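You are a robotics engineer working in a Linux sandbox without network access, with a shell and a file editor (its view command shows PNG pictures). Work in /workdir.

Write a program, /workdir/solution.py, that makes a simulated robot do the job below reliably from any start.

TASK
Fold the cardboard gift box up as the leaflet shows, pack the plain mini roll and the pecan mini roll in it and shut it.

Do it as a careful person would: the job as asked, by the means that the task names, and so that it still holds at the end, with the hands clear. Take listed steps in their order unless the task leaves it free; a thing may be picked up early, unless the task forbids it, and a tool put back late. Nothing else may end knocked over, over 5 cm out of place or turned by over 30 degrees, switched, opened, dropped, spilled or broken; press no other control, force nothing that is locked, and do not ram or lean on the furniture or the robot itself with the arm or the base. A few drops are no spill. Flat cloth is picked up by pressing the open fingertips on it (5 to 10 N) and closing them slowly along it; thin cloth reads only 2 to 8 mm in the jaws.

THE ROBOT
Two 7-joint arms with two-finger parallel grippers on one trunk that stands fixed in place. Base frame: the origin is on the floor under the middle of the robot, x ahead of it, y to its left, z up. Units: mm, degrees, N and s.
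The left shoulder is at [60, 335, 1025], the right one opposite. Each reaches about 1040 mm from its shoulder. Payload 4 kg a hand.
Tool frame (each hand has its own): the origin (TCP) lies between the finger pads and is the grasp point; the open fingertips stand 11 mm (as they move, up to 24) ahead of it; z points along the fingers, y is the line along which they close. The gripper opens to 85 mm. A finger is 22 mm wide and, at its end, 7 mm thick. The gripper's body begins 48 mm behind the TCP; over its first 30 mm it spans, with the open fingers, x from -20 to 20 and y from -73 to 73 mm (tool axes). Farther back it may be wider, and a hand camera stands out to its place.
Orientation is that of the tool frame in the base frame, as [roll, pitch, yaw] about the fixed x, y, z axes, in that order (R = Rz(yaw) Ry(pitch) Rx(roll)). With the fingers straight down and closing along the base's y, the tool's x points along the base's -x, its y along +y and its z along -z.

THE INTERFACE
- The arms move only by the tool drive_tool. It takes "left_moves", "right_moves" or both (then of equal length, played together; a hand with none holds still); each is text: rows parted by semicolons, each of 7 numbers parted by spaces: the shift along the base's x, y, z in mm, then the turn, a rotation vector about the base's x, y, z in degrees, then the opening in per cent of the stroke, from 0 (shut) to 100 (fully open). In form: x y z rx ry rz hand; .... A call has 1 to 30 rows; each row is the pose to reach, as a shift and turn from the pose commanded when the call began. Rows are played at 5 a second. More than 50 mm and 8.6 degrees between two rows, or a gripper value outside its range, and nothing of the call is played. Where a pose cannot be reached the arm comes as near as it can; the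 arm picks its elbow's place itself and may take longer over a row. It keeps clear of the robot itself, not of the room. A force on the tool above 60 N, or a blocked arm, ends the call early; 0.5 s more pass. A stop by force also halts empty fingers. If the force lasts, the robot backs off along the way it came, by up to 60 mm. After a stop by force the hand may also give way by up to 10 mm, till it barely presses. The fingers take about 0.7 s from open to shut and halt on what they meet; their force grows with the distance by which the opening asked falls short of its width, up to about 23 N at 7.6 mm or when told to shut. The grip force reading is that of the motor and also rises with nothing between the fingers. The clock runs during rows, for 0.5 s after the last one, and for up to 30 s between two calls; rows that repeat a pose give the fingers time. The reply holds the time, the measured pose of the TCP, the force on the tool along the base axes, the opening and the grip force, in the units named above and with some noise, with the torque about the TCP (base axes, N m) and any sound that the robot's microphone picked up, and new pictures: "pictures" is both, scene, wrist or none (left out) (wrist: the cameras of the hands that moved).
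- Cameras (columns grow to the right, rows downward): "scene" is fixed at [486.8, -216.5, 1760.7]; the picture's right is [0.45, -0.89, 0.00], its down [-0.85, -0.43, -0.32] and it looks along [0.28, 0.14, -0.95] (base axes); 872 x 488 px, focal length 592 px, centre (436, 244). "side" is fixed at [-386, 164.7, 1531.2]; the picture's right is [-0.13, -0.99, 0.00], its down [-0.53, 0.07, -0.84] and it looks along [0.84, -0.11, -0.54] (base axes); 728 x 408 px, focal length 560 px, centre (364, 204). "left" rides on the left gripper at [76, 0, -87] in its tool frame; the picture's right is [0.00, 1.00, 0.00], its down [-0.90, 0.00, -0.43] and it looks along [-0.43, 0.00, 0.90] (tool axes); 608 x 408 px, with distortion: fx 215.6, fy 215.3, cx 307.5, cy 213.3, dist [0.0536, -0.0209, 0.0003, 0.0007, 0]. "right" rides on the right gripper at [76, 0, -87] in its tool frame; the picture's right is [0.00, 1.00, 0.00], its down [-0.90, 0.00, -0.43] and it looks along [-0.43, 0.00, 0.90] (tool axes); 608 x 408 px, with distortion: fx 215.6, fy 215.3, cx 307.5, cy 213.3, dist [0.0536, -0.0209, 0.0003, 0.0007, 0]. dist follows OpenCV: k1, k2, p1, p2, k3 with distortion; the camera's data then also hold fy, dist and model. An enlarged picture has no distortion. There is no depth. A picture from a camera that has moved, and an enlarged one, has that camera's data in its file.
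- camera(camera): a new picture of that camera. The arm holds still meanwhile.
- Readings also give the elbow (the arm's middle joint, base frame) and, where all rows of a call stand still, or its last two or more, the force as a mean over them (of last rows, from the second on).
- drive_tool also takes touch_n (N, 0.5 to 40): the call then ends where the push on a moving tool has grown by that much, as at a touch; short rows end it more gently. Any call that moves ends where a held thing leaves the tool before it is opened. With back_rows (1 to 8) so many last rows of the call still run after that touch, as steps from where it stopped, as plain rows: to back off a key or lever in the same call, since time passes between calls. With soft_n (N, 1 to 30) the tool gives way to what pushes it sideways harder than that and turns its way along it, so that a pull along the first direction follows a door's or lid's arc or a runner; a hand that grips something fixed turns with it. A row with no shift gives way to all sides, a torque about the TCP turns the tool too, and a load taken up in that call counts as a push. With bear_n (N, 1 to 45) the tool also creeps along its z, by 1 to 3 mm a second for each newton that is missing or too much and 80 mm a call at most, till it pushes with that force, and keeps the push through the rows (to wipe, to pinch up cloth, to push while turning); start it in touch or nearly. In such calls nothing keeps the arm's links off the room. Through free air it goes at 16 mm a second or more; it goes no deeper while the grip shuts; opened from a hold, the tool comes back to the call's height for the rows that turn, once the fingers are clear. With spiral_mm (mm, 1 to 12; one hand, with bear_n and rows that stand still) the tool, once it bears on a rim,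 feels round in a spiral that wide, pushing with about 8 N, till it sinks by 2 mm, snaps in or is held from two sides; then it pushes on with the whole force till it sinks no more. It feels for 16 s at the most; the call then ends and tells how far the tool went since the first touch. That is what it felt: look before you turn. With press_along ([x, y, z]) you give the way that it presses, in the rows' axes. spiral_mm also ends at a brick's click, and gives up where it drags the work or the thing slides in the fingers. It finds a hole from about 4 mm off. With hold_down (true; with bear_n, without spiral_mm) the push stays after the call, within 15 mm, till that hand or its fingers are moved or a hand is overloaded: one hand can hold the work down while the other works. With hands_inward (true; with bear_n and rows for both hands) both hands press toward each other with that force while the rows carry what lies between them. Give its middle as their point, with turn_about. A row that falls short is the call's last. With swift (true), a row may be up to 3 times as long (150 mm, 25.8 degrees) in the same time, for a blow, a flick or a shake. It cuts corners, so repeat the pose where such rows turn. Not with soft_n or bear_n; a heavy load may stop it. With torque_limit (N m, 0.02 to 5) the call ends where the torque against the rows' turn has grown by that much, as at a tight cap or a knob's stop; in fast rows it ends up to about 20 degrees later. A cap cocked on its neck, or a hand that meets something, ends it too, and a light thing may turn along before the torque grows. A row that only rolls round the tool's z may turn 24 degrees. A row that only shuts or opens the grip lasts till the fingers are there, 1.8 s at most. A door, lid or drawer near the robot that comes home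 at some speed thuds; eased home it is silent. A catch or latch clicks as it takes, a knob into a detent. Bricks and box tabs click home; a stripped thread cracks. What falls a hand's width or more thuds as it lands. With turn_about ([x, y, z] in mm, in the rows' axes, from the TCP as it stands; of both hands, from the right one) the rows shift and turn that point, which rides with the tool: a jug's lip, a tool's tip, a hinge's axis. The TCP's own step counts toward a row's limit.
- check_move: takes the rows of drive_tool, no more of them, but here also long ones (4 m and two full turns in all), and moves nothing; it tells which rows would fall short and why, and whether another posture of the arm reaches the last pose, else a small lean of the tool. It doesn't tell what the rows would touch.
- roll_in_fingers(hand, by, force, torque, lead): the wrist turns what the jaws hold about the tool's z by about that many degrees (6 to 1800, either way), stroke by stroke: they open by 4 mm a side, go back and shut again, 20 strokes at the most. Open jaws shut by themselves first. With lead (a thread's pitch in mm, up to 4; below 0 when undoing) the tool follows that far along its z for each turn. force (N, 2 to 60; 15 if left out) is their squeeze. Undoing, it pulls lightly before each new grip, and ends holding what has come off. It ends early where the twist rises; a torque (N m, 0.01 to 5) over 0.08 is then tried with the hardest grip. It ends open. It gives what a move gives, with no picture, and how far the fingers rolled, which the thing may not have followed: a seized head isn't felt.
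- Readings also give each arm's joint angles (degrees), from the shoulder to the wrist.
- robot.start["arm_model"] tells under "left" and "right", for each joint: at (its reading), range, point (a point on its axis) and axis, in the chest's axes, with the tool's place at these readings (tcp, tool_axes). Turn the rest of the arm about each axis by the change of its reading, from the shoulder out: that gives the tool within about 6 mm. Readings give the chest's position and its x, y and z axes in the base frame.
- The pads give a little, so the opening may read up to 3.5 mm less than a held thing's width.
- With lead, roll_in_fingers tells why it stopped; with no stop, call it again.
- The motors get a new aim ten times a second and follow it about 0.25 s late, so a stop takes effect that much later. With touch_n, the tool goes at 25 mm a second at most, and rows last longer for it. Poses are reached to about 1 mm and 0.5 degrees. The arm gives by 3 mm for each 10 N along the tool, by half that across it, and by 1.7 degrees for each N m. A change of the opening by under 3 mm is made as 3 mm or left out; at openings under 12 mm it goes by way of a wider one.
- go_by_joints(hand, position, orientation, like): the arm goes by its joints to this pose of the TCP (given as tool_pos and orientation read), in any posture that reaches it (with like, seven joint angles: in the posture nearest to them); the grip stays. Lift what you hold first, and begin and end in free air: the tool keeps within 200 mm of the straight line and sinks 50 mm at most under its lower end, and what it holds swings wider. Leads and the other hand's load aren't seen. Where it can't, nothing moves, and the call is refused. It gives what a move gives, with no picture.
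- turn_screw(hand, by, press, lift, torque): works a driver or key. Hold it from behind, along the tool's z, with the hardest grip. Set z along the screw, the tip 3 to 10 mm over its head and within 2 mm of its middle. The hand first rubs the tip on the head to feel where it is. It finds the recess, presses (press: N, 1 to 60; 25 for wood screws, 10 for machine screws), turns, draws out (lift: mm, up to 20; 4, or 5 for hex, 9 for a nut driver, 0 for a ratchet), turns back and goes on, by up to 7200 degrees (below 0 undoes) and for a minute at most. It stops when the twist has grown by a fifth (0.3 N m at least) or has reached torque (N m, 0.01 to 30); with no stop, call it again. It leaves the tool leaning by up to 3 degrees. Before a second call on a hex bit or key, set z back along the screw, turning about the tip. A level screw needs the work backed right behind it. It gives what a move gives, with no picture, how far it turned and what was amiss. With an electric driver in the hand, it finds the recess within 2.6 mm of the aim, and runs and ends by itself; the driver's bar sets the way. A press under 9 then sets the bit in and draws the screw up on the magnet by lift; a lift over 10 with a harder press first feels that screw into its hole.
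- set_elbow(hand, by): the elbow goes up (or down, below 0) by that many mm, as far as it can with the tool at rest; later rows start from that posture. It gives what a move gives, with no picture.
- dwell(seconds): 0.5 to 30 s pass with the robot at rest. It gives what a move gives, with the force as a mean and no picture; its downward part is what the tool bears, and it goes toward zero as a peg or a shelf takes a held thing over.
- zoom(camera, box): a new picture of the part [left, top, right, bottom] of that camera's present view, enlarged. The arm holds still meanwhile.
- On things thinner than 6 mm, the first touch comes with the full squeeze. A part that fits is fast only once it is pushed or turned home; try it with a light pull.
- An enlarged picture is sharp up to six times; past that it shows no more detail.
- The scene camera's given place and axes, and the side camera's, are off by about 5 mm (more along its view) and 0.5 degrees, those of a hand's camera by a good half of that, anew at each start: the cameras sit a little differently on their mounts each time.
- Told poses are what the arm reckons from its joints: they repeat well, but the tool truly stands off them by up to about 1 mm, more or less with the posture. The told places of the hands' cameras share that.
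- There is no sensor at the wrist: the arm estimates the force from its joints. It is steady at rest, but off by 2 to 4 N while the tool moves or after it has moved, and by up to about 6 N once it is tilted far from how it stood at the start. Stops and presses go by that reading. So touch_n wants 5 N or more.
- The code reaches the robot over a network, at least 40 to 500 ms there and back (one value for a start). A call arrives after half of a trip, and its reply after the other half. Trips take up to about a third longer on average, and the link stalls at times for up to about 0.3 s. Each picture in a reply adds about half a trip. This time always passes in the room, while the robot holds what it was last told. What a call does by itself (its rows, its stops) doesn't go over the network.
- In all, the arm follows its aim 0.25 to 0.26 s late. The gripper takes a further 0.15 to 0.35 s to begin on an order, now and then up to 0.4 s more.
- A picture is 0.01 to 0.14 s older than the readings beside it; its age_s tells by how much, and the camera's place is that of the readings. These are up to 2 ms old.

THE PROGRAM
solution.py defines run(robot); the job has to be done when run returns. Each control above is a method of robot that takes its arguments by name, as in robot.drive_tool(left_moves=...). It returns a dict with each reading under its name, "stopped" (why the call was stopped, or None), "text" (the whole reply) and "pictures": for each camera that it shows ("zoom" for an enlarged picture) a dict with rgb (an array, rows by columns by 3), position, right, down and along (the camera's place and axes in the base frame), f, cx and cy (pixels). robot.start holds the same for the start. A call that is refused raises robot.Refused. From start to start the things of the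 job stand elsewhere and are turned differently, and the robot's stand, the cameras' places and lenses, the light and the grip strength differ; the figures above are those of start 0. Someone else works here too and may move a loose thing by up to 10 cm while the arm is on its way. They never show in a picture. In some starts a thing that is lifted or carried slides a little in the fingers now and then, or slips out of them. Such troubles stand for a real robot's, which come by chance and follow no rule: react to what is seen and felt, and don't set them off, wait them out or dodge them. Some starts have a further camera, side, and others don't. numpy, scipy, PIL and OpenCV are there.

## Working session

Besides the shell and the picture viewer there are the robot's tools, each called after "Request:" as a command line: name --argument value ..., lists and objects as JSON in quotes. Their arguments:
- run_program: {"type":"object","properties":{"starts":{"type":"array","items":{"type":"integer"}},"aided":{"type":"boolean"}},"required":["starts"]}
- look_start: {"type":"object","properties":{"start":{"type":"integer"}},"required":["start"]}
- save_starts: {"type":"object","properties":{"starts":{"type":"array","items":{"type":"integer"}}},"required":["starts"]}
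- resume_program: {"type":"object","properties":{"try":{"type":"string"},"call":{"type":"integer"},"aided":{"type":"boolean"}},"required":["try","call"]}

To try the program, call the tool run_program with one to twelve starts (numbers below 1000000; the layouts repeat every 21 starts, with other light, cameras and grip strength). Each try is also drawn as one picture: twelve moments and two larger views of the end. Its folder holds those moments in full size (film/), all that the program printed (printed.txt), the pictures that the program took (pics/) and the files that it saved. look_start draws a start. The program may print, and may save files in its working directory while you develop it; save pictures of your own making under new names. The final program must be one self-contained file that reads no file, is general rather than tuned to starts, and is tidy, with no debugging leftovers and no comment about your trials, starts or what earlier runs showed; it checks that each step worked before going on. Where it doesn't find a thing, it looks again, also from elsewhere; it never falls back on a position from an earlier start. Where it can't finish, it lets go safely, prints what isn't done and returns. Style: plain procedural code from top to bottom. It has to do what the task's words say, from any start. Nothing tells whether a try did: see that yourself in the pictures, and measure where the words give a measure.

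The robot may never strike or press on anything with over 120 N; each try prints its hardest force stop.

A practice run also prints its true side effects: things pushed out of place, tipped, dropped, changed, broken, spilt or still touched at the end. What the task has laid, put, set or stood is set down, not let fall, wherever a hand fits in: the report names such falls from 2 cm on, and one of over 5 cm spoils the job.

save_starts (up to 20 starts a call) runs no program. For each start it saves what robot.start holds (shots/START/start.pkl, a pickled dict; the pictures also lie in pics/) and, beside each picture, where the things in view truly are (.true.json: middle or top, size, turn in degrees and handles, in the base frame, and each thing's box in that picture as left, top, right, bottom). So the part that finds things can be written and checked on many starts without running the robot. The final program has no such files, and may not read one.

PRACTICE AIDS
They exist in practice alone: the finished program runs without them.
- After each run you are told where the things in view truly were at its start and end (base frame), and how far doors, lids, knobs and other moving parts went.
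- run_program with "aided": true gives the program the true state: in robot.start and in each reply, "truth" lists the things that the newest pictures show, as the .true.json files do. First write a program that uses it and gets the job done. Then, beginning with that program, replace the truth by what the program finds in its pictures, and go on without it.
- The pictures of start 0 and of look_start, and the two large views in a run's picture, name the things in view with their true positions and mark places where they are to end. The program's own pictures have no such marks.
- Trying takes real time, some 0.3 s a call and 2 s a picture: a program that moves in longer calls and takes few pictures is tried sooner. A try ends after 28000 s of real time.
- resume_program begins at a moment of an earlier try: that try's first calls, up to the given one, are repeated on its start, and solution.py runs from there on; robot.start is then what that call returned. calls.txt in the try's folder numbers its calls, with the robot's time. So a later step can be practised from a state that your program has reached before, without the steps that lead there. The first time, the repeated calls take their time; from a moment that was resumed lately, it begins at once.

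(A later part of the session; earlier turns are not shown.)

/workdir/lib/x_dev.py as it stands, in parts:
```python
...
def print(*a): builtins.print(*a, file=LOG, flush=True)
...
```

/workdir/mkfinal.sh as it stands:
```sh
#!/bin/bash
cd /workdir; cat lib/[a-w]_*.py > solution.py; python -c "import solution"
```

Request:
resume_program --try "100_start139" --call 791 --aided true

```text
start 139: the program ran to its end; ended at 1546 s after 47 calls; force stops 0; side effects: none; picture: runs/106_start139/film.png
truly, at the start (base frame, mm): cardboard gift box middle [612.0, 59.0, 741.0], turned 29.0 degrees; plain mini roll middle [839.0, -164.0, 767.0], turned 30.0 degrees; cardboard gift box inside top [611.0, 60.0, 743.0], turned 29.0 degrees; pecan mini roll middle [977.0, -83.0, 767.0], turned 30.0 degrees; cardboard gift box lid middle [531.0, 205.0, 741.0], turned to -0.0 degrees (shut 90.0, open 0.0); cardboard gift box back wall middle [570.0, 134.0, 741.0], turned to -0.0 degrees (shut 90.0, open 0.0); cardboard gift box left lid wing middle [444.0, 161.0, 741.0], turned to 0.0 degrees (shut 90.0, open 0.0); cardboard gift box left back ear middle [475.0, 82.0, 741.0], turned to 0.0 degrees (shut 90.0, open 0.0); cardboard gift box lid flap middle [494.0, 272.0, 741.0], turned to 0.0 degrees (shut 90.0, open 0.0); cardboard gift box right lid wing middle [615.0, 255.0, 741.0], turned to 0.0 degrees (shut 90.0, open 0.0); cardboard gift box right back ear middle [665.0, 186.0, 741.0], turned to 0.0 degrees (shut 90.0, open 0.0); cardboard gift box left side middle [516.0, 6.0, 741.0], turned to 0.0 degrees (shut 90.0, open 0.0); cardboard gift box left front ear middle [559.0, -70.0, 741.0], turned to -0.0 degrees (shut 90.0, open 0.0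); cardboard gift box right side middle [707.0, 111.0, 741.0], turned to 0.0 degrees (shut 90.0, open 0.0); cardboard gift box front wall middle [653.0, -17.0, 741.0], turned to -0.0 degrees (shut 90.0, open 0.0); cardboard gift box inner wall middle [680.0, -65.0, 741.0], turned to -0.0 degrees (shut 90.0, open 0.0)
truly, at the end (base frame, mm): cardboard gift box middle [576.0, 48.0, 741.0], turned 150.0 degrees; plain mini roll middle [557.0, 18.0, 762.0], turned -30.0 degrees; cardboard gift box inside top [575.0, 47.0, 743.0], turned 150.0 degrees; pecan mini roll middle [588.0, 63.0, 762.0], turned -30.0 degrees; cardboard gift box lid middle [573.0, 43.0, 788.0], turned to 94.3 degrees (shut 90.0, open 0.0); cardboard gift box wall top middle [605.0, 99.0, 790.0], turned to 92.9 degrees (shut 90.0, open 0.0); cardboard gift box right lid wing middle [507.0, 83.0, 770.0], turned to 98.1 degrees (shut 90.0, open 0.0); cardboard gift box right side middle [503.0, 90.0, 766.0], turned to 89.6 degrees (shut 90.0, open 0.0); cardboard gift box right back ear middle [498.0, 26.0, 766.0], turned to 89.5 degrees (shut 90.0, open 0.0); cardboard gift box inner wall middle [603.0, 96.0, 766.0], turned to 86.2 degrees (shut 90.0, open 0.0); cardboard gift box lid flap middle [601.0, 92.0, 765.0], turned to 85.5 degrees (shut 90.0, open 0.0); cardboard gift box front wall middle [607.0, 102.0, 766.0], turned to 89.4 degrees (shut 90.0, open 0.0); cardboard gift box back wall middle [545.0, -6.0, 766.0], turned to 88.5 degrees (shut 90.0, open 0.0); cardboard gift box left lid wing middle [641.0, 7.0, 770.0], turned to 99.5 degrees (shut 90.0, open 0.0); cardboard gift box left back ear middle [597.0, -30.0, 766.0], turned to 89.5 degrees (shut 90.0, open 0.0); cardboard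 gift box left side middle [649.0, 7.0, 766.0], turned to 89.6 degrees (shut 90.0, open 0.0)
truly, parts that move: cardboard gift box lid turns from 90 (shut) to 0 (open) degrees: -0 at the start, -0 to 94.3 on the way, 94.3 at the end; cardboard gift box back wall turns from 90 (shut) to 0 (open) degrees: -0 at the start, -0 to 90.5 on the way, 88.5 at the end; cardboard gift box left lid wing turns from 90 (shut) to 0 (open) degrees: 0 at the start, 0 to 99.9 on the way, 99.5 at the end; cardboard gift box left back ear turns from 90 (shut) to 0 (open) degrees: 0 at the start, 0 to 90 on the way, 89.5 at the end; cardboard gift box lid flap turns from 90 (shut) to 0 (open) degrees: 0 at the start, 0 to 111.4 on the way, 85.5 at the end; cardboard gift box right lid wing turns from 90 (shut) to 0 (open) degrees: 0 at the start, 0 to 98.6 on the way, 98.1 at the end; cardboard gift box right back ear turns from 90 (shut) to 0 (open) degrees: 0 at the start, 0 to 90 on the way, 89.5 at the end; cardboard gift box left side turns from 90 (shut) to 0 (open) degrees: 0 at the start, 0 to 89.7 on the way, 89.6 at the end
```

```bash
cd /workdir; d=$(ls -d runs/*_start139 | tail -1); echo $d; cut -c1-200 $d/log.txt
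```

```text
runs/106_start139
PLAN 0.0 right 1
  glance l [ 1.5  0.2 -0.2]
press #801 | l[ 61. -74.  68.] e[-1.   1.7 13.2] F[ 7.7 -0.8 23.3] w0.0 | r[-123.  656.  320.] e[0.4 0.3 0.2] F[ 0.2  2.  -0.4] w43.2 | box[-1. -0.  2.] y0 t0 WT=93 FW=89 IW=86 RS=90 RBE=86 LS=90 BW=3
  glance r [-0.2 -2.8 -0.3]
stroke #807 | r[-30. 153. 125.] e[ 0.1 -0.2  0.5] F[ 0.2  0.9 -0.3] w62.4 | box[-0.  3.  2.] y0 t0 BW=43
stroke #808 | r[-30. 105. 160.] e[0.1 0.1 0.3] F[-0.   1.3 -0.8] w62.4 | box[-0.  3.  2.] y0 t1 LID=3 RBE=88 BW=62 LBE=88
stroke #809 | r[-30.  51. 176.] e[ 0.5 -0.2  0.9] F[-0.   3.2  0.6] w62.4 | box[-0.  3.  3.] y0 t1 LID=5 RBE=89 LBE=89 BW=82
stroke #810 | r[-30.  34. 176.] e[0.1 0.4 0.3] F[0.2 1.3 0.3] w62.4 | box[-0.  3.  2.] y0 t1 BW=88
stroke #811 | r[-30.   2. 170.] e[-0.3  0.2  1.2] F[-0.5  2.4  2.1] w62.4 | box[-0.  3.  3.] y0 t1 LID=22 BW=90
stroke #812 | r[-30. -23. 154.] e[-0.2  0.4  0.4] F[-0.8  2.   2.7] w62.4 | box[-0.  3.  3.] y0 t1 LID=41
stroke #813 | r[-30. -11. 154.] e[0.3 0.4 1.4] F[ 0.2 -0.2  0.7] w38.7 | box[-1.  3.  4.] y0 t3 LID=40
stroke #814 | r[-29. -25. 144.] e[ 0.5 -0.1  0.9] F[0.1 0.5 2.5] w38.7 | box[-1.  3.  2.] y0 t1 LID=45
stroke #815 | r[-30. -29. 141.] e[-0.1 -0.   1.5] F[-0.4 -0.8  2.3] w38.7 | box[-1.  3.  2.] y0 t0 FL=61 LID=47
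stroke #816 | r[-30. -24. 128.] e[0.5 0.  1.3] F[0.9 0.5 1.9] w51.2 | box[-1.  3.  1.] y0 t0 FL=74 LID=48
stroke #817 | r[-30. -17. 117.] e[-0.3  0.1  0.6] F[-0.5 -1.   2.9] w64.3 | box[-1.  3.  1.] y0 t0 FL=84
stroke #818 | r[-30. -14. 104.] e[-0.3 -0.1  1.6] F[-0.9 -1.3  3.5] w65.3 | box[-1.  3.  1.] y0 t0 FL=90 LID=58 BW=86
stroke #819 | r[-30. -11.  96.] e[-0.1 -0.9  3.2] F[-1.  -1.6  6.8] w66.9 | box[-1.  3.  1.] y0 t0 FL=92 LID=67 BW=84
stroke #820 | r[-30.  -5.  87.] e[-0.3 -0.5  1.7] F[-1.6 -2.9  4.6] w67.5 | box[-1.  3.  1.] y0 t0 LID=70 FL=111
stroke #821 | r[-30. -13.  83.] e[-0.  -0.9  2. ] F[-0.6 -1.4  4. ] w66.4 | box[-1.  3.  1.] y0 t0 LID=76 FL=97 BW=86
    STOP stopped in row 3 (right hand): the held thing left the tool; the commanded pose is now the measured 
stroke #824 | r[-31. -21.  77.] e[-0.6  0.1  0.1] F[0.4 1.1 2.3] w63.2 | box[-1.  3.  1.] y0 t0 LID=88 FL=91 BW=87
stroke #825 | r[-30. -26.  71.] e[-0.1 -0.3  0.5] F[ 0.8 -0.9  1.7] w62.7 | box[-1.  3.  1.] y0 t0 LID=94 FL=87 BW=90
SEEN #838 [576.  49. 150.] [ 0.6 -0.2 -0.3] WT 86/93 IW 94/86 BW 86/88 LID 90/94 FL 90/86 RW 94/98 ('plain', array([ 2., 37., -1.])) ('pecan', array([ -3., -19.,  -1.]))
```

```bash
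cd /workdir; ./mkfinal.sh; python -m pyflakes solution.py; awk 'length>120' solution.py | wc -l; cp solution.py old/final_107.py; cp -r lib old/lib_107; wc -l solution.py; grep -n "open(\|pickle\|truth" solution.py
```

```text
0
2004 solution.py
python3.13: No module named pyflakes
```

Request:
run_program --starts '[148,160,166,129,130,131,132,133,134,135,136,137]' --aided false

```text
start 148: the program ran to its end; ended at 1382 s after 700 calls; force stops 0; side effects: gx board was pushed out of place; picture: runs/107_start148/film.png
truly, at the start (base frame, mm): cardboard gift box middle [534.0, -49.0, 741.0], turned 59.0 degrees; plain mini roll middle [730.0, -224.0, 767.0], turned -64.0 degrees; cardboard gift box inside top [532.0, -48.0, 743.0], turned 59.0 degrees; pecan mini roll middle [800.0, -367.0, 767.0], turned -64.0 degrees; cardboard gift box right lid wing middle [438.0, 122.0, 741.0], turned to 0.0 degrees (shut 90.0, open 0.0); cardboard gift box right back ear middle [516.0, 88.0, 741.0], turned to 0.0 degrees (shut 90.0, open 0.0); cardboard gift box lid middle [390.0, 37.0, 741.0], turned to -0.0 degrees (shut 90.0, open 0.0); cardboard gift box left front ear middle [554.0, -187.0, 741.0], turned to -0.0 degrees (shut 90.0, open 0.0); cardboard gift box back wall middle [460.0, -5.0, 741.0], turned to -0.0 degrees (shut 90.0, open 0.0); cardboard gift box lid flap middle [325.0, 76.0, 741.0], turned to 0.0 degrees (shut 90.0, open 0.0); cardboard gift box right side middle [590.0, 45.0, 741.0], turned to 0.0 degrees (shut 90.0, open 0.0); cardboard gift box left side middle [478.0, -142.0, 741.0], turned to 0.0 degrees (shut 90.0, open 0.0); leaflet middle [689.0, 239.0, 873.0], turned -62.0 degrees; cardboard gift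 box left lid wing middle [338.0, -46.0, 741.0], turned to 0.0 degrees (shut 90.0, open 0.0); cardboard gift box left back ear middle [405.0, -98.0, 741.0], turned to 0.0 degrees (shut 90.0, open 0.0); narrow serving board middle [765.0, -296.0, 744.0], turned -154.0 degrees
truly, at the end (base frame, mm): cardboard gift box middle [575.0, -75.0, 741.0], turned 137.0 degrees; plain mini roll middle [551.0, -102.0, 762.0], turned -43.0 degrees; cardboard gift box inside top [574.0, -76.0, 743.0], turned 137.0 degrees; pecan mini roll middle [588.0, -63.0, 762.0], turned -44.0 degrees
truly, parts that move: cardboard gift box right lid wing turns from 90 (shut) to 0 (open) degrees: 0 at the start, 0 to 170.1 on the way, 99.1 at the end; cardboard gift box right back ear turns from 90 (shut) to 0 (open) degrees: 0 at the start, -25.6 to 150.5 on the way, 89.4 at the end; cardboard gift box lid turns from 90 (shut) to 0 (open) degrees: -0 at the start, -0.4 to 94.5 on the way, 94.4 at the end; cardboard gift box left front ear turns from 90 (shut) to 0 (open) degrees: -0 at the start, -34.5 to 150.4 on the way, 89.6 at the end; cardboard gift box back wall turns from 90 (shut) to 0 (open) degrees: -0 at the start, -1.3 to 89.3 on the way, 87.6 at the end; cardboard gift box lid flap turns from 90 (shut) to 0 (open) degrees: 0 at the start, -2 to 113.2 on the way, 85.3 at the end; cardboard gift box right side turns from 90 (shut) to 0 (open) degrees: 0 at the start, 0 to 145.5 on the way, 89.7 at the end; cardboard gift box left side turns from 90 (shut) to 0 (open) degrees: 0 at the start, 0 to 148.4 on the way, 89.7 at the end

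start 160: the program ran to its end; ended at 2129 s after 1056 calls; force stops 0; side effects: gx board was pushed out of place; picture: runs/107_start160/film.png
truly, at the start (base frame, mm): cardboard gift box middle [612.0, 59.0, 741.0], turned 29.0 degrees; plain mini roll middle [839.0, -164.0, 767.0], turned 30.0 degrees; cardboard gift box inside top [611.0, 60.0, 743.0], turned 29.0 degrees; pecan mini roll middle [977.0, -83.0, 767.0], turned 30.0 degrees; cardboard gift box lid middle [531.0, 205.0, 741.0], turned to -0.0 degrees (shut 90.0, open 0.0); cardboard gift box left lid wing middle [444.0, 161.0, 741.0], turned to 0.0 degrees (shut 90.0, open 0.0); cardboard gift box back wall middle [570.0, 134.0, 741.0], turned to -0.0 degrees (shut 90.0, open 0.0); cardboard gift box lid flap middle [494.0, 272.0, 741.0], turned to 0.0 degrees (shut 90.0, open 0.0); cardboard gift box left back ear middle [475.0, 82.0, 741.0], turned to 0.0 degrees (shut 90.0, open 0.0); cardboard gift box right lid wing middle [615.0, 255.0, 741.0], turned to 0.0 degrees (shut 90.0, open 0.0); cardboard gift box right back ear middle [665.0, 186.0, 741.0], turned to 0.0 degrees (shut 90.0, open 0.0); cardboard gift box left front ear middle [559.0, -70.0, 741.0], turned to -0.0 degrees (shut 90.0, open 0.0); cardboard gift box left side middle [516.0, 6.0, 741.0], turned to 0.0 degrees (shut 90.0, open 0.0); cardboard gift box right side middle [707.0, 111.0, 741.0], turned to 0.0 degrees (shut 90.0, open 0.0); cardboard gift box inner wall middle [680.0, -65.0, 741.0], turned to -0.0 degrees (shut 90.0, open 0.0); cardboard gift box wall top middle [667.0, -41.0, 741.0], turned to -0.0 degrees (shut 90.0, open 0.0)
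truly, at the end (base frame, mm): cardboard gift box middle [575.0, 47.0, 741.0], turned 150.0 degrees; plain mini roll middle [555.0, 17.0, 762.0], turned -30.0 degrees; cardboard gift box inside top [574.0, 46.0, 743.0], turned 150.0 degrees; pecan mini roll middle [582.0, 65.0, 763.0], turned 149.0 degrees
truly, parts that move: cardboard gift box lid turns from 90 (shut) to 0 (open) degrees: -0 at the start, -0.3 to 93.8 on the way, 93.8 at the end; cardboard gift box left lid wing turns from 90 (shut) to 0 (open) degrees: 0 at the start, 0 to 172 on the way, 100.2 at the end; cardboard gift box back wall turns from 90 (shut) to 0 (open) degrees: -0 at the start, -1.3 to 90.5 on the way, 87.6 at the end; cardboard gift box lid flap turns from 90 (shut) to 0 (open) degrees: 0 at the start, -1.7 to 112.7 on the way, 85.9 at the end; cardboard gift box left back ear turns from 90 (shut) to 0 (open) degrees: 0 at the start, -28.3 to 149.5 on the way, 89.4 at the end; cardboard gift box right lid wing turns from 90 (shut) to 0 (open) degrees: 0 at the start, 0 to 172 on the way, 100.9 at the end; cardboard gift box right back ear turns from 90 (shut) to 0 (open) degrees: 0 at the start, -22.7 to 150.3 on the way, 89.4 at the end; cardboard gift box left front ear turns from 90 (shut) to 0 (open) degrees: -0 at the start, -28.4 to 149.8 on the way, 89.6 at the end
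Could not pack the pecan roll: a move ended early: out of reach.
Could not pack the pecan roll: the carton is not where it was.

start 166: the program ran to its end; ended at 1573 s after 817 calls; force stops 0; side effects: none; picture: runs/107_start166/film.png
truly, at the start (base frame, mm): cardboard gift box middle [697.0, 270.0, 741.0], turned 47.0 degrees; plain mini roll middle [659.0, -273.0, 767.0], turned 98.0 degrees; cardboard gift box inside top [695.0, 271.0, 743.0], turned 47.0 degrees; pecan mini roll middle [636.0, -115.0, 767.0], turned 98.0 degrees; cardboard gift box left lid wing middle [505.0, 313.0, 741.0], turned to 0.0 degrees (shut 90.0, open 0.0); cardboard gift box left back ear middle [560.0, 248.0, 741.0], turned to 0.0 degrees (shut 90.0, open 0.0); cardboard gift box lid middle [573.0, 383.0, 741.0], turned to -0.0 degrees (shut 90.0, open 0.0); cardboard gift box back wall middle [633.0, 328.0, 741.0], turned to -0.0 degrees (shut 90.0, open 0.0); cardboard gift box lid flap middle [517.0, 435.0, 741.0], turned to -0.0 degrees (shut 90.0, open 0.0); cardboard gift box left side middle [623.0, 190.0, 741.0], turned to 0.0 degrees (shut 90.0, open 0.0); cardboard gift box right lid wing middle [637.0, 457.0, 741.0], turned to 0.0 degrees (shut 90.0, open 0.0); narrow serving board middle [647.0, -194.0, 744.0], turned 8.0 degrees; cardboard gift box right back ear middle [707.0, 408.0, 741.0], turned to 0.0 degrees (shut 90.0, open 0.0); cardboard gift box left front ear middle [688.0, 131.0, 741.0], turned to 0.0 degrees (shut 90.0, open 0.0); cardboard gift box front wall middle [760.0, 212.0, 741.0], turned to -0.0 degrees (shut 90.0, open 0.0); cardboard gift box right side middle [770.0, 350.0, 741.0], turned to -0.0 degrees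 (shut 90.0, open 0.0)
truly, at the end (base frame, mm): cardboard gift box middle [668.0, 149.0, 741.0], turned 44.0 degrees; plain mini roll middle [646.0, 175.0, 762.0], turned 44.0 degrees; cardboard gift box inside top [667.0, 150.0, 743.0], turned 44.0 degrees; pecan mini roll middle [680.0, 135.0, 762.0], turned -136.0 degrees; narrow serving board middle [665.0, -223.0, 744.0], turned 7.0 degrees
truly, parts that move: cardboard gift box left lid wing turns from 90 (shut) to 0 (open) degrees: 0 at the start, 0 to 168.1 on the way, 97.4 at the end; cardboard gift box left back ear turns from 90 (shut) to 0 (open) degrees: 0 at the start, -26.3 to 150.2 on the way, 89.4 at the end; cardboard gift box lid turns from 90 (shut) to 0 (open) degrees: -0 at the start, -0.9 to 94.9 on the way, 94.9 at the end; cardboard gift box back wall turns from 90 (shut) to 0 (open) degrees: -0 at the start, -0.8 to 87.6 on the way, 87.6 at the end; cardboard gift box lid flap turns from 90 (shut) to 0 (open) degrees: -0 at the start, -1.8 to 110.9 on the way, 84.8 at the end; cardboard gift box left side turns from 90 (shut) to 0 (open) degrees: 0 at the start, 0 to 145.7 on the way, 89.7 at the end; cardboard gift box right lid wing turns from 90 (shut) to 0 (open) degrees: 0 at the start, 0 to 172 on the way, 100.3 at the end; cardboard gift box right back ear turns from 90 (shut) to 0 (open) degrees: 0 at the start, -27.9 to 150.7 on the way, 89.4 at the end

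start 129: the program ran to its end; ended at 1314 s after 695 calls; force stops 0; side effects: none; picture: runs/107_start129/film.png
truly, at the start (base frame, mm): cardboard gift box middle [614.0, 179.0, 741.0], turned -163.0 degrees; plain mini roll middle [870.0, -194.0, 767.0], turned 163.0 degrees; cardboard gift box inside top [614.0, 177.0, 743.0], turned -163.0 degrees; pecan mini roll middle [718.0, -147.0, 767.0], turned 163.0 degrees; cardboard gift box wall top middle [581.0, 288.0, 741.0], turned to -0.0 degrees (shut 90.0, open 0.0); cardboard gift box inner wall middle [573.0, 315.0, 741.0], turned to -0.0 degrees (shut 90.0, open 0.0); cardboard gift box front wall middle [589.0, 262.0, 741.0], turned to -0.0 degrees (shut 90.0, open 0.0); cardboard gift box right front ear middle [485.0, 232.0, 741.0], turned to -0.0 degrees (shut 90.0, open 0.0); cardboard gift box left front ear middle [693.0, 294.0, 741.0], turned to -0.0 degrees (shut 90.0, open 0.0); cardboard gift box right side middle [510.0, 148.0, 741.0], turned to 0.0 degrees (shut 90.0, open 0.0); cardboard gift box left side middle [718.0, 210.0, 741.0], turned to 0.0 degrees (shut 90.0, open 0.0); cardboard gift box right lid wing middle [569.0, -12.0, 741.0], turned to 0.0 degrees (shut 90.0, open 0.0); cardboard gift box back wall middle [638.0, 96.0, 741.0], turned to -0.0 degrees (shut 90.0, open 0.0); cardboard gift box lid flap middle [683.0, -55.0, 741.0], turned to 0.0 degrees (shut 90.0, open 0.0); cardboard gift box right back ear middle [534.0, 66.0, 741.0], turned to 0.0 degrees (shut 90.0, open 0.0); cardboard gift box left back ear middle [742.0, 128.0, 741.0], turned to 0.0 degrees (shut 90.0, open 0.0)
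truly, at the end (base frame, mm): cardboard gift box middle [596.0, 152.0, 741.0], turned 43.0 degrees; plain mini roll middle [574.0, 177.0, 762.0], turned -136.0 degrees; cardboard gift box inside top [595.0, 153.0, 743.0], turned 43.0 degrees; pecan mini roll middle [612.0, 140.0, 762.0], turned -137.0 degrees; cardboard gift box right back ear middle [598.0, 233.0, 766.0], turned to 89.4 degrees (shut 90.0, open 0.0); cardboard gift box back wall middle [554.0, 197.0, 766.0], turned to 87.6 degrees (shut 90.0, open 0.0); cardboard gift box left back ear middle [515.0, 156.0, 766.0], turned to 89.4 degrees (shut 90.0, open 0.0); cardboard gift box lid middle [592.0, 157.0, 788.0], turned to 95.0 degrees (shut 90.0, open 0.0); cardboard gift box right lid wing middle [649.0, 208.0, 770.0], turned to 99.8 degrees (shut 90.0, open 0.0); cardboard gift box right side middle [658.0, 209.0, 766.0], turned to 89.7 degrees (shut 90.0, open 0.0); cardboard gift box left lid wing middle [538.0, 103.0, 770.0], turned to 100.5 degrees (shut 90.0, open 0.0); cardboard gift box left side middle [535.0, 94.0, 766.0], turned to 89.8 degrees (shut 90.0, open 0.0); cardboard gift box wall top middle [637.0, 109.0, 790.0], turned to 92.9 degrees (shut 90.0, open 0.0)
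truly, parts that move: cardboard gift box wall top turns from 90 (shut) to 0 (open) degrees: -0 at the start, -0.6 to 94.6 on the way, 92.9 at the end; cardboard gift box inner wall turns from 90 (shut) to 0 (open) degrees: -0 at the start, -0.9 to 124 on the way, 86.2 at the end; cardboard gift box front wall turns from 90 (shut) to 0 (open) degrees: -0 at the start, -0.5 to 90.6 on the way, 89.4 at the end; cardboard gift box right front ear turns from 90 (shut) to 0 (open) degrees: -0 at the start, -27.9 to 149.7 on the way, 89.6 at the end; cardboard gift box left front ear turns from 90 (shut) to 0 (open) degrees: -0 at the start, -20 to 150.3 on the way, 89.6 at the end; cardboard gift box right side turns from 90 (shut) to 0 (open) degrees: 0 at the start, 0 to 146.8 on the way, 89.7 at the end; cardboard gift box left side turns from 90 (shut) to 0 (open) degrees: 0 at the start, 0 to 143.4 on the way, 89.8 at the end; cardboard gift box right lid wing turns from 90 (shut) to 0 (open) degrees: 0 at the start, 0 to 170.3 on the way, 99.8 at the end

start 130: the program ran to its end; ended at 1536 s after 737 calls; force stops 0; side effects: none; picture: runs/107_start130/film.png
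truly, at the start (base frame, mm): cardboard gift box middle [583.0, -19.0, 741.0], turned -170.0 degrees; plain mini roll middle [850.0, -222.0, 767.0], turned -63.0 degrees; cardboard gift box inside top [583.0, -20.0, 743.0], turned -170.0 degrees; pecan mini roll middle [923.0, -365.0, 767.0], turned -63.0 degrees; cardboard gift box right lid wing middle [515.0, -203.0, 741.0], turned to 0.0 degrees (shut 90.0, open 0.0); cardboard gift box lid flap middle [624.0, -259.0, 741.0], turned to 0.0 degrees (shut 90.0, open 0.0); cardboard gift box lid middle [611.0, -184.0, 741.0], turned to -0.0 degrees (shut 90.0, open 0.0); cardboard gift box right back ear middle [490.0, -121.0, 741.0], turned to 0.0 degrees (shut 90.0, open 0.0); cardboard gift box back wall middle [597.0, -104.0, 741.0], turned to -0.0 degrees (shut 90.0, open 0.0); cardboard gift box right front ear middle [461.0, 49.0, 741.0], turned to -0.0 degrees (shut 90.0, open 0.0); cardboard gift box left lid wing middle [707.0, -170.0, 741.0], turned to 0.0 degrees (shut 90.0, open 0.0); cardboard gift box wall top middle [564.0, 94.0, 741.0], turned to -0.0 degrees (shut 90.0, open 0.0); cardboard gift box inner wall middle [559.0, 121.0, 741.0], turned to -0.0 degrees (shut 90.0, open 0.0); cardboard gift box front wall middle [568.0, 66.0, 741.0], turned to -0.0 degrees (shut 90.0, open 0.0); cardboard gift box right side middle [476.0, -37.0, 741.0], turned to 0.0 degrees (shut 90.0, open 0.0); cardboard gift box left back ear middle [704.0, -85.0, 741.0], turned to 0.0 degrees (shut 90.0, open 0.0)
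truly, at the end (base frame, mm): cardboard gift box middle [444.0, -24.0, 741.0], turned -60.0 degrees; plain mini roll middle [476.0, -7.0, 762.0], turned 120.0 degrees; cardboard gift box inside top [446.0, -23.0, 743.0], turned -60.0 degrees; pecan mini roll middle [429.0, -34.0, 762.0], turned 120.0 degrees
truly, parts that move: cardboard gift box right lid wing turns from 90 (shut) to 0 (open) degrees: 0 at the start, 0 to 172 on the way, 101.3 at the end; cardboard gift box lid flap turns from 90 (shut) to 0 (open) degrees: 0 at the start, -1.4 to 115.6 on the way, 86.1 at the end; cardboard gift box lid turns from 90 (shut) to 0 (open) degrees: -0 at the start, -0.7 to 93.7 on the way, 93.6 at the end; cardboard gift box right back ear turns from 90 (shut) to 0 (open) degrees: 0 at the start, -29.3 to 149.9 on the way, 89.4 at the end; cardboard gift box back wall turns from 90 (shut) to 0 (open) degrees: -0 at the start, -1.3 to 87.8 on the way, 87.5 at the end; cardboard gift box right front ear turns from 90 (shut) to 0 (open) degrees: -0 at the start, -29.4 to 149.9 on the way, 89.6 at the end; cardboard gift box left lid wing turns from 90 (shut) to 0 (open) degrees: 0 at the start, 0 to 169.8 on the way, 99.7 at the end; cardboard gift box wall top turns from 90 (shut) to 0 (open) degrees: -0 at the start, -0.5 to 94.4 on the way, 93 at the end

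start 131: the program ran to its end; ended at 1323 s after 729 calls; force stops 0; side effects: none; picture: runs/107_start131/film.png
truly, at the start (base frame, mm): cardboard gift box middle [642.0, 236.0, 741.0], turned 158.0 degrees; plain mini roll middle [777.0, -270.0, 767.0], turned 144.0 degrees; cardboard gift box inside top [641.0, 234.0, 743.0], turned 158.0 degrees; pecan mini roll middle [648.0, -175.0, 767.0], turned 144.0 degrees; cardboard gift box lid flap middle [552.0, 9.0, 741.0], turned to 0.0 degrees (shut 90.0, open 0.0); narrow serving board middle [713.0, -223.0, 744.0], turned 54.0 degrees; cardboard gift box lid middle [580.0, 80.0, 741.0], turned to -0.0 degrees (shut 90.0, open 0.0); cardboard gift box left lid wing middle [670.0, 42.0, 741.0], turned to 0.0 degrees (shut 90.0, open 0.0); cardboard gift box right side middle [541.0, 276.0, 741.0], turned to 0.0 degrees (shut 90.0, open 0.0); cardboard gift box right back ear middle [509.0, 196.0, 741.0], turned to 0.0 degrees (shut 90.0, open 0.0); cardboard gift box right lid wing middle [489.0, 114.0, 741.0], turned to 0.0 degrees (shut 90.0, open 0.0); cardboard gift box right front ear middle [573.0, 357.0, 741.0], turned to -0.0 degrees (shut 90.0, open 0.0); cardboard gift box back wall middle [610.0, 156.0, 741.0], turned to -0.0 degrees (shut 90.0, open 0.0); cardboard gift box front wall middle [674.0, 316.0, 741.0], turned to -0.0 degrees (shut 90.0, open 0.0); cardboard gift box left back ear middle [711.0, 116.0, 741.0], turned to 0.0 degrees (shut 90.0, open 0.0); cardboard gift box wall top middle [684.0, 342.0, 741.0], turned to -0.0 degrees (shut 90.0, open 0.0)
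truly, at the end (base frame, mm): cardboard gift box middle [576.0, 50.0, 741.0], turned 150.0 degrees; cardboard gift box inside top [576.0, 48.0, 743.0], turned 150.0 degrees; pecan mini roll middle [584.0, 66.0, 762.0], turned 150.0 degrees
truly, parts that move: cardboard gift box lid flap turns from 90 (shut) to 0 (open) degrees: 0 at the start, -1.9 to 114.5 on the way, 85.5 at the end; cardboard gift box lid turns from 90 (shut) to 0 (open) degrees: -0 at the start, -0.5 to 94.2 on the way, 94.1 at the end; cardboard gift box left lid wing turns from 90 (shut) to 0 (open) degrees: 0 at the start, 0 to 171.3 on the way, 99.5 at the end; cardboard gift box right side turns from 90 (shut) to 0 (open) degrees: 0 at the start, 0 to 147.8 on the way, 89.8 at the end; cardboard gift box right back ear turns from 90 (shut) to 0 (open) degrees: 0 at the start, -32.2 to 150.3 on the way, 89.4 at the end; cardboard gift box right lid wing turns from 90 (shut) to 0 (open) degrees: 0 at the start, 0 to 168.9 on the way, 99 at the end; cardboard gift box right front ear turns from 90 (shut) to 0 (open) degrees: -0 at the start, -32.3 to 150.3 on the way, 89.6 at the end; cardboard gift box back wall turns from 90 (shut) to 0 (open) degrees: -0 at the start, -1.4 to 88.5 on the way, 87.6 at the end

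start 132: the program ran to its end; ended at 1950 s after 863 calls; force stops 0; side effects: gx plain broken; picture: runs/107_start132/film.png
truly, at the start (base frame, mm): cardboard gift box middle [546.0, -10.0, 741.0], turned -107.0 degrees; plain mini roll middle [893.0, -191.0, 767.0], turned 85.0 degrees; cardboard gift box inside top [547.0, -11.0, 743.0], turned -107.0 degrees; pecan mini roll middle [907.0, -32.0, 767.0], turned 85.0 degrees; cardboard gift box left front ear middle [494.0, 119.0, 741.0], turned to -0.0 degrees (shut 90.0, open 0.0); cardboard gift box left side middle [578.0, 94.0, 741.0], turned to 0.0 degrees (shut 90.0, open 0.0); cardboard gift box right back ear middle [596.0, -139.0, 741.0], turned to 0.0 degrees (shut 90.0, open 0.0); cardboard gift box right side middle [514.0, -114.0, 741.0], turned to 0.0 degrees (shut 90.0, open 0.0); cardboard gift box wall top middle [437.0, 24.0, 741.0], turned to -0.0 degrees (shut 90.0, open 0.0); cardboard gift box front wall middle [463.0, 15.0, 741.0], turned to -0.0 degrees (shut 90.0, open 0.0); leaflet middle [748.0, 341.0, 873.0], turned -29.0 degrees; cardboard gift box right lid wing middle [680.0, -153.0, 741.0], turned to 0.0 degrees (shut 90.0, open 0.0); cardboard gift box inner wall middle [410.0, 32.0, 741.0], turned to -0.0 degrees (shut 90.0, open 0.0); cardboard gift box left back ear middle [660.0, 68.0, 741.0], turned to 0.0 degrees (shut 90.0, open 0.0); cardboard gift box right front ear middle [430.0, -88.0, 741.0], turned to -0.0 degrees (shut 90.0, open 0.0); cardboard gift box back wall middle [628.0, -35.0, 741.0], turned to -0.0 degrees (shut 90.0, open 0.0)
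truly, at the end (base frame, mm): cardboard gift box middle [552.0, 81.0, 741.0], turned 155.0 degrees; plain mini roll middle [529.0, 51.0, 760.0], turned 155.0 degrees; cardboard gift box inside top [552.0, 79.0, 743.0], turned 155.0 degrees; pecan mini roll middle [559.0, 98.0, 762.0], turned 155.0 degrees
truly, parts that move: cardboard gift box left front ear turns from 90 (shut) to 0 (open) degrees: -0 at the start, -28.7 to 149.5 on the way, 89.6 at the end; cardboard gift box left side turns from 90 (shut) to 0 (open) degrees: 0 at the start, 0 to 147 on the way, 89.6 at the end; cardboard gift box right back ear turns from 90 (shut) to 0 (open) degrees: 0 at the start, -27.9 to 150.3 on the way, 89.3 at the end; cardboard gift box right side turns from 90 (shut) to 0 (open) degrees: 0 at the start, 0 to 146.8 on the way, 89.7 at the end; cardboard gift box wall top turns from 90 (shut) to 0 (open) degrees: -0 at the start, -0.4 to 95.1 on the way, 93.4 at the end; cardboard gift box front wall turns from 90 (shut) to 0 (open) degrees: -0 at the start, -1.1 to 90.6 on the way, 89.4 at the end; cardboard gift box right lid wing turns from 90 (shut) to 0 (open) degrees: 0 at the start, 0 to 172 on the way, 101.3 at the end; cardboard gift box inner wall turns from 90 (shut) to 0 (open) degrees: -0 at the start, -0.8 to 128.1 on the way, 85.8 at the end
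Could not fold in the flap: the carton is not where it was.
Could not shut the lid: the lid sticks.

start 133: the program ran to its end; ended at 1861 s after 842 calls; force stops 0; side effects: none; picture: runs/107_start133/film.png
truly, at the start (base frame, mm): cardboard gift box middle [532.0, -80.0, 741.0], turned 37.0 degrees; plain mini roll middle [951.0, -200.0, 767.0], turned -129.0 degrees; cardboard gift box inside top [531.0, -78.0, 743.0], turned 37.0 degrees; pecan mini roll middle [851.0, -325.0, 767.0], turned -129.0 degrees; cardboard gift box right lid wing middle [507.0, 115.0, 741.0], turned to 0.0 degrees (shut 90.0, open 0.0); cardboard gift box right back ear middle [567.0, 54.0, 741.0], turned to 0.0 degrees (shut 90.0, open 0.0); leaflet middle [737.0, 170.0, 873.0], turned -43.0 degrees; cardboard gift box lid middle [431.0, 54.0, 741.0], turned to -0.0 degrees (shut 90.0, open 0.0); cardboard gift box back wall middle [480.0, -11.0, 741.0], turned to -0.0 degrees (shut 90.0, open 0.0); cardboard gift box right side middle [619.0, -14.0, 741.0], turned to 0.0 degrees (shut 90.0, open 0.0); cardboard gift box lid flap middle [385.0, 114.0, 741.0], turned to 0.0 degrees (shut 90.0, open 0.0); cardboard gift box left lid wing middle [352.0, -3.0, 741.0], turned to 0.0 degrees (shut 90.0, open 0.0); cardboard gift box left back ear middle [394.0, -77.0, 741.0], turned to 0.0 degrees (shut 90.0, open 0.0); cardboard gift box right front ear middle [672.0, -84.0, 741.0], turned to -0.0 degrees (shut 90.0, open 0.0); cardboard gift box left front ear middle [499.0, -215.0, 741.0], turned to -0.0 degrees (shut 90.0, open 0.0); cardboard gift box front wall middle [585.0, -148.0, 741.0], turned to -0.0 degrees (shut 90.0, open 0.0)
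truly, at the end (base frame, mm): cardboard gift box middle [501.0, -52.0, 741.0], turned 150.0 degrees; plain mini roll middle [484.0, -84.0, 762.0], turned -30.0 degrees; cardboard gift box inside top [500.0, -54.0, 743.0], turned 150.0 degrees; pecan mini roll middle [508.0, -36.0, 762.0], turned -30.0 degrees
truly, parts that move: cardboard gift box right lid wing turns from 90 (shut) to 0 (open) degrees: 0 at the start, 0 to 169.8 on the way, 99.9 at the end; cardboard gift box right back ear turns from 90 (shut) to 0 (open) degrees: 0 at the start, -27.9 to 149.9 on the way, 89.5 at the end; cardboard gift box lid turns from 90 (shut) to 0 (open) degrees: -0 at the start, -0.5 to 93.8 on the way, 93.8 at the end; cardboard gift box back wall turns from 90 (shut) to 0 (open) degrees: -0 at the start, -0.9 to 90.5 on the way, 89.3 at the end; cardboard gift box right side turns from 90 (shut) to 0 (open) degrees: 0 at the start, 0 to 146.6 on the way, 89.6 at the end; cardboard gift box lid flap turns from 90 (shut) to 0 (open) degrees: 0 at the start, -1.2 to 111.4 on the way, 86.1 at the end; cardboard gift box left lid wing turns from 90 (shut) to 0 (open) degrees: 0 at the start, 0 to 169.7 on the way, 99.7 at the end; cardboard gift box left back ear turns from 90 (shut) to 0 (open) degrees: 0 at the start, -42.2 to 150.4 on the way, 89.5 at the end

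start 134: the program ran to its end; ended at 1466 s after 714 calls; force stops 0; side effects: none; picture: runs/107_start134/film.png
truly, at the start (base frame, mm): cardboard gift box middle [606.0, 230.0, 741.0], turned -175.0 degrees; plain mini roll middle [802.0, -241.0, 767.0], turned 151.0 degrees; cardboard gift box inside top [606.0, 228.0, 743.0], turned -175.0 degrees; pecan mini roll middle [662.0, -162.0, 767.0], turned 151.0 degrees; cardboard gift box right side middle [498.0, 222.0, 741.0], turned to 0.0 degrees (shut 90.0, open 0.0); cardboard gift box right front ear middle [491.0, 309.0, 741.0], turned to -0.0 degrees (shut 90.0, open 0.0); cardboard gift box right back ear middle [505.0, 136.0, 741.0], turned to 0.0 degrees (shut 90.0, open 0.0); cardboard gift box front wall middle [599.0, 316.0, 741.0], turned to -0.0 degrees (shut 90.0, open 0.0); cardboard gift box wall top middle [597.0, 344.0, 741.0], turned to -0.0 degrees (shut 90.0, open 0.0); cardboard gift box inner wall middle [595.0, 371.0, 741.0], turned to -0.0 degrees (shut 90.0, open 0.0); cardboard gift box back wall middle [613.0, 144.0, 741.0], turned to -0.0 degrees (shut 90.0, open 0.0); cardboard gift box right lid wing middle [522.0, 53.0, 741.0], turned to 0.0 degrees (shut 90.0, open 0.0); cardboard gift box lid flap middle [625.0, -13.0, 741.0], turned to 0.0 degrees (shut 90.0, open 0.0); narrow serving board middle [732.0, -202.0, 744.0], turned 61.0 degrees; cardboard gift box lid middle [619.0, 63.0, 741.0], turned to -0.0 degrees (shut 90.0, open 0.0); cardboard gift box left side middle [714.0, 239.0, 741.0], turned to 0.0 degrees (shut 90.0, open 0.0)
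truly, at the end (base frame, mm): cardboard gift box middle [576.0, 53.0, 741.0], turned 151.0 degrees; plain mini roll middle [560.0, 21.0, 762.0], turned 151.0 degrees; cardboard gift box inside top [575.0, 52.0, 743.0], turned 151.0 degrees; pecan mini roll middle [584.0, 69.0, 762.0], turned 151.0 degrees
truly, parts that move: cardboard gift box right side turns from 90 (shut) to 0 (open) degrees: 0 at the start, 0 to 148.1 on the way, 89.8 at the end; cardboard gift box right front ear turns from 90 (shut) to 0 (open) degrees: -0 at the start, -33.5 to 149.4 on the way, 89.6 at the end; cardboard gift box right back ear turns from 90 (shut) to 0 (open) degrees: 0 at the start, -33.4 to 150.2 on the way, 89.4 at the end; cardboard gift box front wall turns from 90 (shut) to 0 (open) degrees: -0 at the start, -0.9 to 90.6 on the way, 89.4 at the end; cardboard gift box wall top turns from 90 (shut) to 0 (open) degrees: -0 at the start, -0.4 to 95.1 on the way, 93.3 at the end; cardboard gift box inner wall turns from 90 (shut) to 0 (open) degrees: -0 at the start, -0 to 126.7 on the way, 85.9 at the end; cardboard gift box back wall turns from 90 (shut) to 0 (open) degrees: -0 at the start, -1.1 to 88.1 on the way, 87.6 at the end; cardboard gift box right lid wing turns from 90 (shut) to 0 (open) degrees: 0 at the start, 0 to 168.8 on the way, 99.1 at the end

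start 135: the program ran to its end; ended at 1546 s after 767 calls; force stops 0; side effects: none; picture: runs/107_start135/film.png
truly, at the start (base frame, mm): cardboard gift box middle [453.0, -201.0, 741.0], turned -28.0 degrees; plain mini roll middle [692.0, -737.0, 767.0], turned 148.0 degrees; cardboard gift box inside top [453.0, -199.0, 743.0], turned -28.0 degrees; pecan mini roll middle [557.0, -652.0, 767.0], turned 148.0 degrees; cardboard gift box back wall middle [493.0, -124.0, 741.0], turned to -0.0 degrees (shut 90.0, open 0.0); cardboard gift box lid middle [531.0, -53.0, 741.0], turned to -0.0 degrees (shut 90.0, open 0.0); cardboard gift box right lid wing middle [618.0, -95.0, 741.0], turned to 0.0 degrees (shut 90.0, open 0.0); cardboard gift box right back ear middle [588.0, -175.0, 741.0], turned to 0.0 degrees (shut 90.0, open 0.0); cardboard gift box lid flap middle [566.0, 15.0, 741.0], turned to 0.0 degrees (shut 90.0, open 0.0); cardboard gift box left lid wing middle [446.0, -5.0, 741.0], turned to 0.0 degrees (shut 90.0, open 0.0); cardboard gift box left back ear middle [397.0, -74.0, 741.0], turned to 0.0 degrees (shut 90.0, open 0.0); cardboard gift box right side middle [549.0, -251.0, 741.0], turned to 0.0 degrees (shut 90.0, open 0.0); cardboard gift box left side middle [356.0, -150.0, 741.0], turned to 0.0 degrees (shut 90.0, open 0.0); cardboard gift box front wall middle [412.0, -277.0, 741.0], turned to -0.0 degrees (shut 90.0, open 0.0); cardboard gift box right front ear middle [508.0, -328.0, 741.0], turned to -0.0 degrees (shut 90.0, open 0.0); cardboard gift box wall top middle [399.0, -302.0, 741.0], turned to -0.0 degrees (shut 90.0, open 0.0)
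truly, at the end (base frame, mm): cardboard gift box middle [551.0, -79.0, 741.0], turned 137.0 degrees; plain mini roll middle [527.0, -105.0, 762.0], turned 137.0 degrees; cardboard gift box inside top [550.0, -80.0, 743.0], turned 137.0 degrees; pecan mini roll middle [563.0, -66.0, 762.0], turned 136.0 degrees
truly, parts that move: cardboard gift box back wall turns from 90 (shut) to 0 (open) degrees: -0 at the start, -0.9 to 88.8 on the way, 88.7 at the end; cardboard gift box lid turns from 90 (shut) to 0 (open) degrees: -0 at the start, -0.3 to 94.5 on the way, 94.5 at the end; cardboard gift box right lid wing turns from 90 (shut) to 0 (open) degrees: 0 at the start, 0 to 168.8 on the way, 98.9 at the end; cardboard gift box right back ear turns from 90 (shut) to 0 (open) degrees: 0 at the start, -28.7 to 150.2 on the way, 89.5 at the end; cardboard gift box lid flap turns from 90 (shut) to 0 (open) degrees: 0 at the start, -1.3 to 110.7 on the way, 85.4 at the end; cardboard gift box left lid wing turns from 90 (shut) to 0 (open) degrees: 0 at the start, 0 to 170.8 on the way, 99.7 at the end; cardboard gift box left back ear turns from 90 (shut) to 0 (open) degrees: 0 at the start, -33.8 to 150 on the way, 89.5 at the end; cardboard gift box right side turns from 90 (shut) to 0 (open) degrees: 0 at the start, 0 to 147 on the way, 89.7 at the end

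start 136: the program ran to its end; ended at 1627 s after 872 calls; force stops 0; side effects: none; picture: runs/107_start136/film.png
truly, at the start (base frame, mm): cardboard gift box middle [528.0, 321.0, 741.0], turned 42.0 degrees; plain mini roll middle [828.0, -101.0, 767.0], turned 42.0 degrees; cardboard gift box inside top [527.0, 323.0, 743.0], turned 42.0 degrees; pecan mini roll middle [948.0, 5.0, 767.0], turned 42.0 degrees; cardboard gift box left side middle [448.0, 248.0, 741.0], turned to 0.0 degrees (shut 90.0, open 0.0); cardboard gift box left back ear middle [390.0, 312.0, 741.0], turned to 0.0 degrees (shut 90.0, open 0.0); cardboard gift box back wall middle [470.0, 385.0, 741.0], turned to -0.0 degrees (shut 90.0, open 0.0); cardboard gift box left front ear middle [507.0, 184.0, 741.0], turned to -0.0 degrees (shut 90.0, open 0.0); cardboard gift box front wall middle [586.0, 258.0, 741.0], turned to -0.0 degrees (shut 90.0, open 0.0); cardboard gift box left lid wing middle [342.0, 382.0, 741.0], turned to 0.0 degrees (shut 90.0, open 0.0); cardboard gift box lid middle [416.0, 445.0, 741.0], turned to -0.0 degrees (shut 90.0, open 0.0); cardboard gift box wall top middle [605.0, 237.0, 741.0], turned to -0.0 degrees (shut 90.0, open 0.0); cardboard gift box right side middle [609.0, 394.0, 741.0], turned to 0.0 degrees (shut 90.0, open 0.0); cardboard gift box right back ear middle [551.0, 458.0, 741.0], turned to 0.0 degrees (shut 90.0, open 0.0); cardboard gift box inner wall middle [624.0, 217.0, 741.0], turned to -0.0 degrees (shut 90.0, open 0.0); cardboard gift box right front ear middle [667.0, 330.0, 741.0], turned to -0.0 degrees (shut 90.0, open 0.0)
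truly, at the end (base frame, mm): cardboard gift box middle [551.0, 75.0, 741.0], turned 151.0 degrees; plain mini roll middle [535.0, 42.0, 762.0], turned 151.0 degrees; cardboard gift box inside top [550.0, 73.0, 743.0], turned 151.0 degrees
truly, parts that move: cardboard gift box left side turns from 90 (shut) to 0 (open) degrees: 0 at the start, 0 to 147.3 on the way, 89.7 at the end; cardboard gift box left back ear turns from 90 (shut) to 0 (open) degrees: 0 at the start, -29.8 to 150.6 on the way, 89.5 at the end; cardboard gift box back wall turns from 90 (shut) to 0 (open) degrees: -0 at the start, -1.4 to 89.6 on the way, 87.9 at the end; cardboard gift box left front ear turns from 90 (shut) to 0 (open) degrees: -0 at the start, -29.9 to 149.8 on the way, 89.6 at the end; cardboard gift box front wall turns from 90 (shut) to 0 (open) degrees: -0 at the start, -0.4 to 90.6 on the way, 89.4 at the end; cardboard gift box left lid wing turns from 90 (shut) to 0 (open) degrees: 0 at the start, 0 to 172 on the way, 100.1 at the end; cardboard gift box lid turns from 90 (shut) to 0 (open) degrees: -0 at the start, -0.5 to 95 on the way, 95 at the end; cardboard gift box wall top turns from 90 (shut) to 0 (open) degrees: -0 at the start, -0.5 to 95.1 on the way, 93.3 at the end

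start 137: the program ran to its end; ended at 1510 s after 794 calls; force stops 0; side effects: none; picture: runs/107_start137/film.png
truly, at the start (base frame, mm): cardboard gift box middle [401.0, -216.0, 741.0], turned 151.0 degrees; plain mini roll middle [403.0, -618.0, 767.0], turned -6.0 degrees; cardboard gift box inside top [401.0, -218.0, 743.0], turned 151.0 degrees; pecan mini roll middle [562.0, -635.0, 767.0], turned -6.0 degrees; cardboard gift box inner wall middle [469.0, -92.0, 741.0], turned to -0.0 degrees (shut 90.0, open 0.0); cardboard gift box wall top middle [456.0, -116.0, 741.0], turned to -0.0 degrees (shut 90.0, open 0.0); cardboard gift box left front ear middle [539.0, -191.0, 741.0], turned to -0.0 degrees (shut 90.0, open 0.0); cardboard gift box front wall middle [443.0, -141.0, 741.0], turned to -0.0 degrees (shut 90.0, open 0.0); leaflet middle [702.0, -252.0, 873.0], turned -75.0 degrees; narrow serving board middle [482.0, -626.0, 744.0], turned -96.0 degrees; cardboard gift box left side middle [497.0, -268.0, 741.0], turned to 0.0 degrees (shut 90.0, open 0.0); cardboard gift box right front ear middle [348.0, -88.0, 741.0], turned to -0.0 degrees (shut 90.0, open 0.0); cardboard gift box left lid wing middle [406.0, -412.0, 741.0], turned to 0.0 degrees (shut 90.0, open 0.0); cardboard gift box right side middle [306.0, -164.0, 741.0], turned to 0.0 degrees (shut 90.0, open 0.0); cardboard gift box left back ear middle [456.0, -344.0, 741.0], turned to 0.0 degrees (shut 90.0, open 0.0); cardboard gift box back wall middle [360.0, -292.0, 741.0], turned to -0.0 degrees (shut 90.0, open 0.0)
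truly, at the end (base frame, mm): cardboard gift box middle [401.0, 2.0, 741.0], turned -45.0 degrees; plain mini roll middle [427.0, 27.0, 762.0], turned 135.0 degrees; cardboard gift box inside top [403.0, 3.0, 743.0], turned -45.0 degrees; pecan mini roll middle [388.0, -11.0, 762.0], turned 136.0 degrees; narrow serving board middle [492.0, -630.0, 744.0], turned -96.0 degrees
truly, parts that move: cardboard gift box inner wall turns from 90 (shut) to 0 (open) degrees: -0 at the start, -0.9 to 127.4 on the way, 86.3 at the end; cardboard gift box wall top turns from 90 (shut) to 0 (open) degrees: -0 at the start, -0.6 to 94.5 on the way, 92.9 at the end; cardboard gift box left front ear turns from 90 (shut) to 0 (open) degrees: -0 at the start, -27.9 to 150.3 on the way, 89.6 at the end; cardboard gift box front wall turns from 90 (shut) to 0 (open) degrees: -0 at the start, -0.1 to 90.6 on the way, 89.4 at the end; cardboard gift box left side turns from 90 (shut) to 0 (open) degrees: 0 at the start, 0 to 146.7 on the way, 89.7 at the end; cardboard gift box right front ear turns from 90 (shut) to 0 (open) degrees: -0 at the start, -33.3 to 150.1 on the way, 89.6 at the end; cardboard gift box left lid wing turns from 90 (shut) to 0 (open) degrees: 0 at the start, 0 to 170.8 on the way, 98.9 at the end; cardboard gift box right side turns from 90 (shut) to 0 (open) degrees: 0 at the start, 0 to 148.1 on the way, 89.7 at the end
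```

```bash
cd /workdir; cat > seq.py <<'E'
import sys,re
for run in sys.argv[1:]:
    L=[l.split() for l in open('runs/%s/calls.txt'%run) if l[0].isdigit()]
    t=[float(l[1]) for l in L]; k=[l[3] for l in L]; n=[int(l[0]) for l in L]
    out=[]
    for i in range(len(L)-4):
        if k[i]=='camera' and k[i+1]=='drive_tool' and k[i+2:i+5]==['dwell']*3:
            j=i-1
            while k[j]=='drive_tool': j-=1
            out.append((n[j],n[i],i-j-1-4))
    print(run,out)
E
python seq.py $(ls runs | grep ^107); ls runs/107_start132/pics | tail -5; cat runs/107_start132/printed.txt
```

```text
107_start129 [(545, 556, 6), (568, 569, -4), (592, 606, 9), (616, 617, -4)]
107_start130 [(546, 557, 6), (569, 570, -4), (619, 631, 7), (642, 643, -4)]
107_start131 [(574, 586, 7), (597, 598, -4), (626, 638, 7), (647, 648, -4)]
107_start132 [(639, 652, 8), (661, 662, -4), (688, 701, 8), (710, 711, -4)]
107_start133 [(642, 656, 9), (666, 667, -4), (699, 713, 9), (722, 723, -4)]
107_start134 [(562, 574, 7), (583, 584, -4), (610, 622, 7), (632, 633, -4)]
107_start135 [(612, 627, 10), (639, 640, -4), (669, 682, 8), (693, 694, -4)]
107_start136 [(675, 688, 8), (698, 699, -4), (729, 740, 6), (768, 780, 7), (788, 789, -4)]
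107_start137 [(635, 648, 8), (657, 658, -4), (685, 698, 8), (708, 709, -4)]
107_start148 [(550, 566, 11), (575, 576, -4), (607, 619, 7), (628, 629, -4)]
107_start160 [(606, 617, 6), (629, 630, -4), (688, 699, 6), (731, 746, 10), (754, 769, 10), (777, 789, 7), (813, 824, 6), (832, 842, 5), (850, 860, 5), (868, 879, 6), (923, 935, 7), (943, 955, 7), (966, 967, -4)]
107_start166 [(671, 686, 10), (694, 695, -4), (722, 737, 10), (748, 749, -4)]
867_scene.png
896_scene.json
896_scene.png
899_left.json
899_left.png
Could not fold in the flap: the carton is not where it was.
Could not shut the lid: the lid sticks.
```

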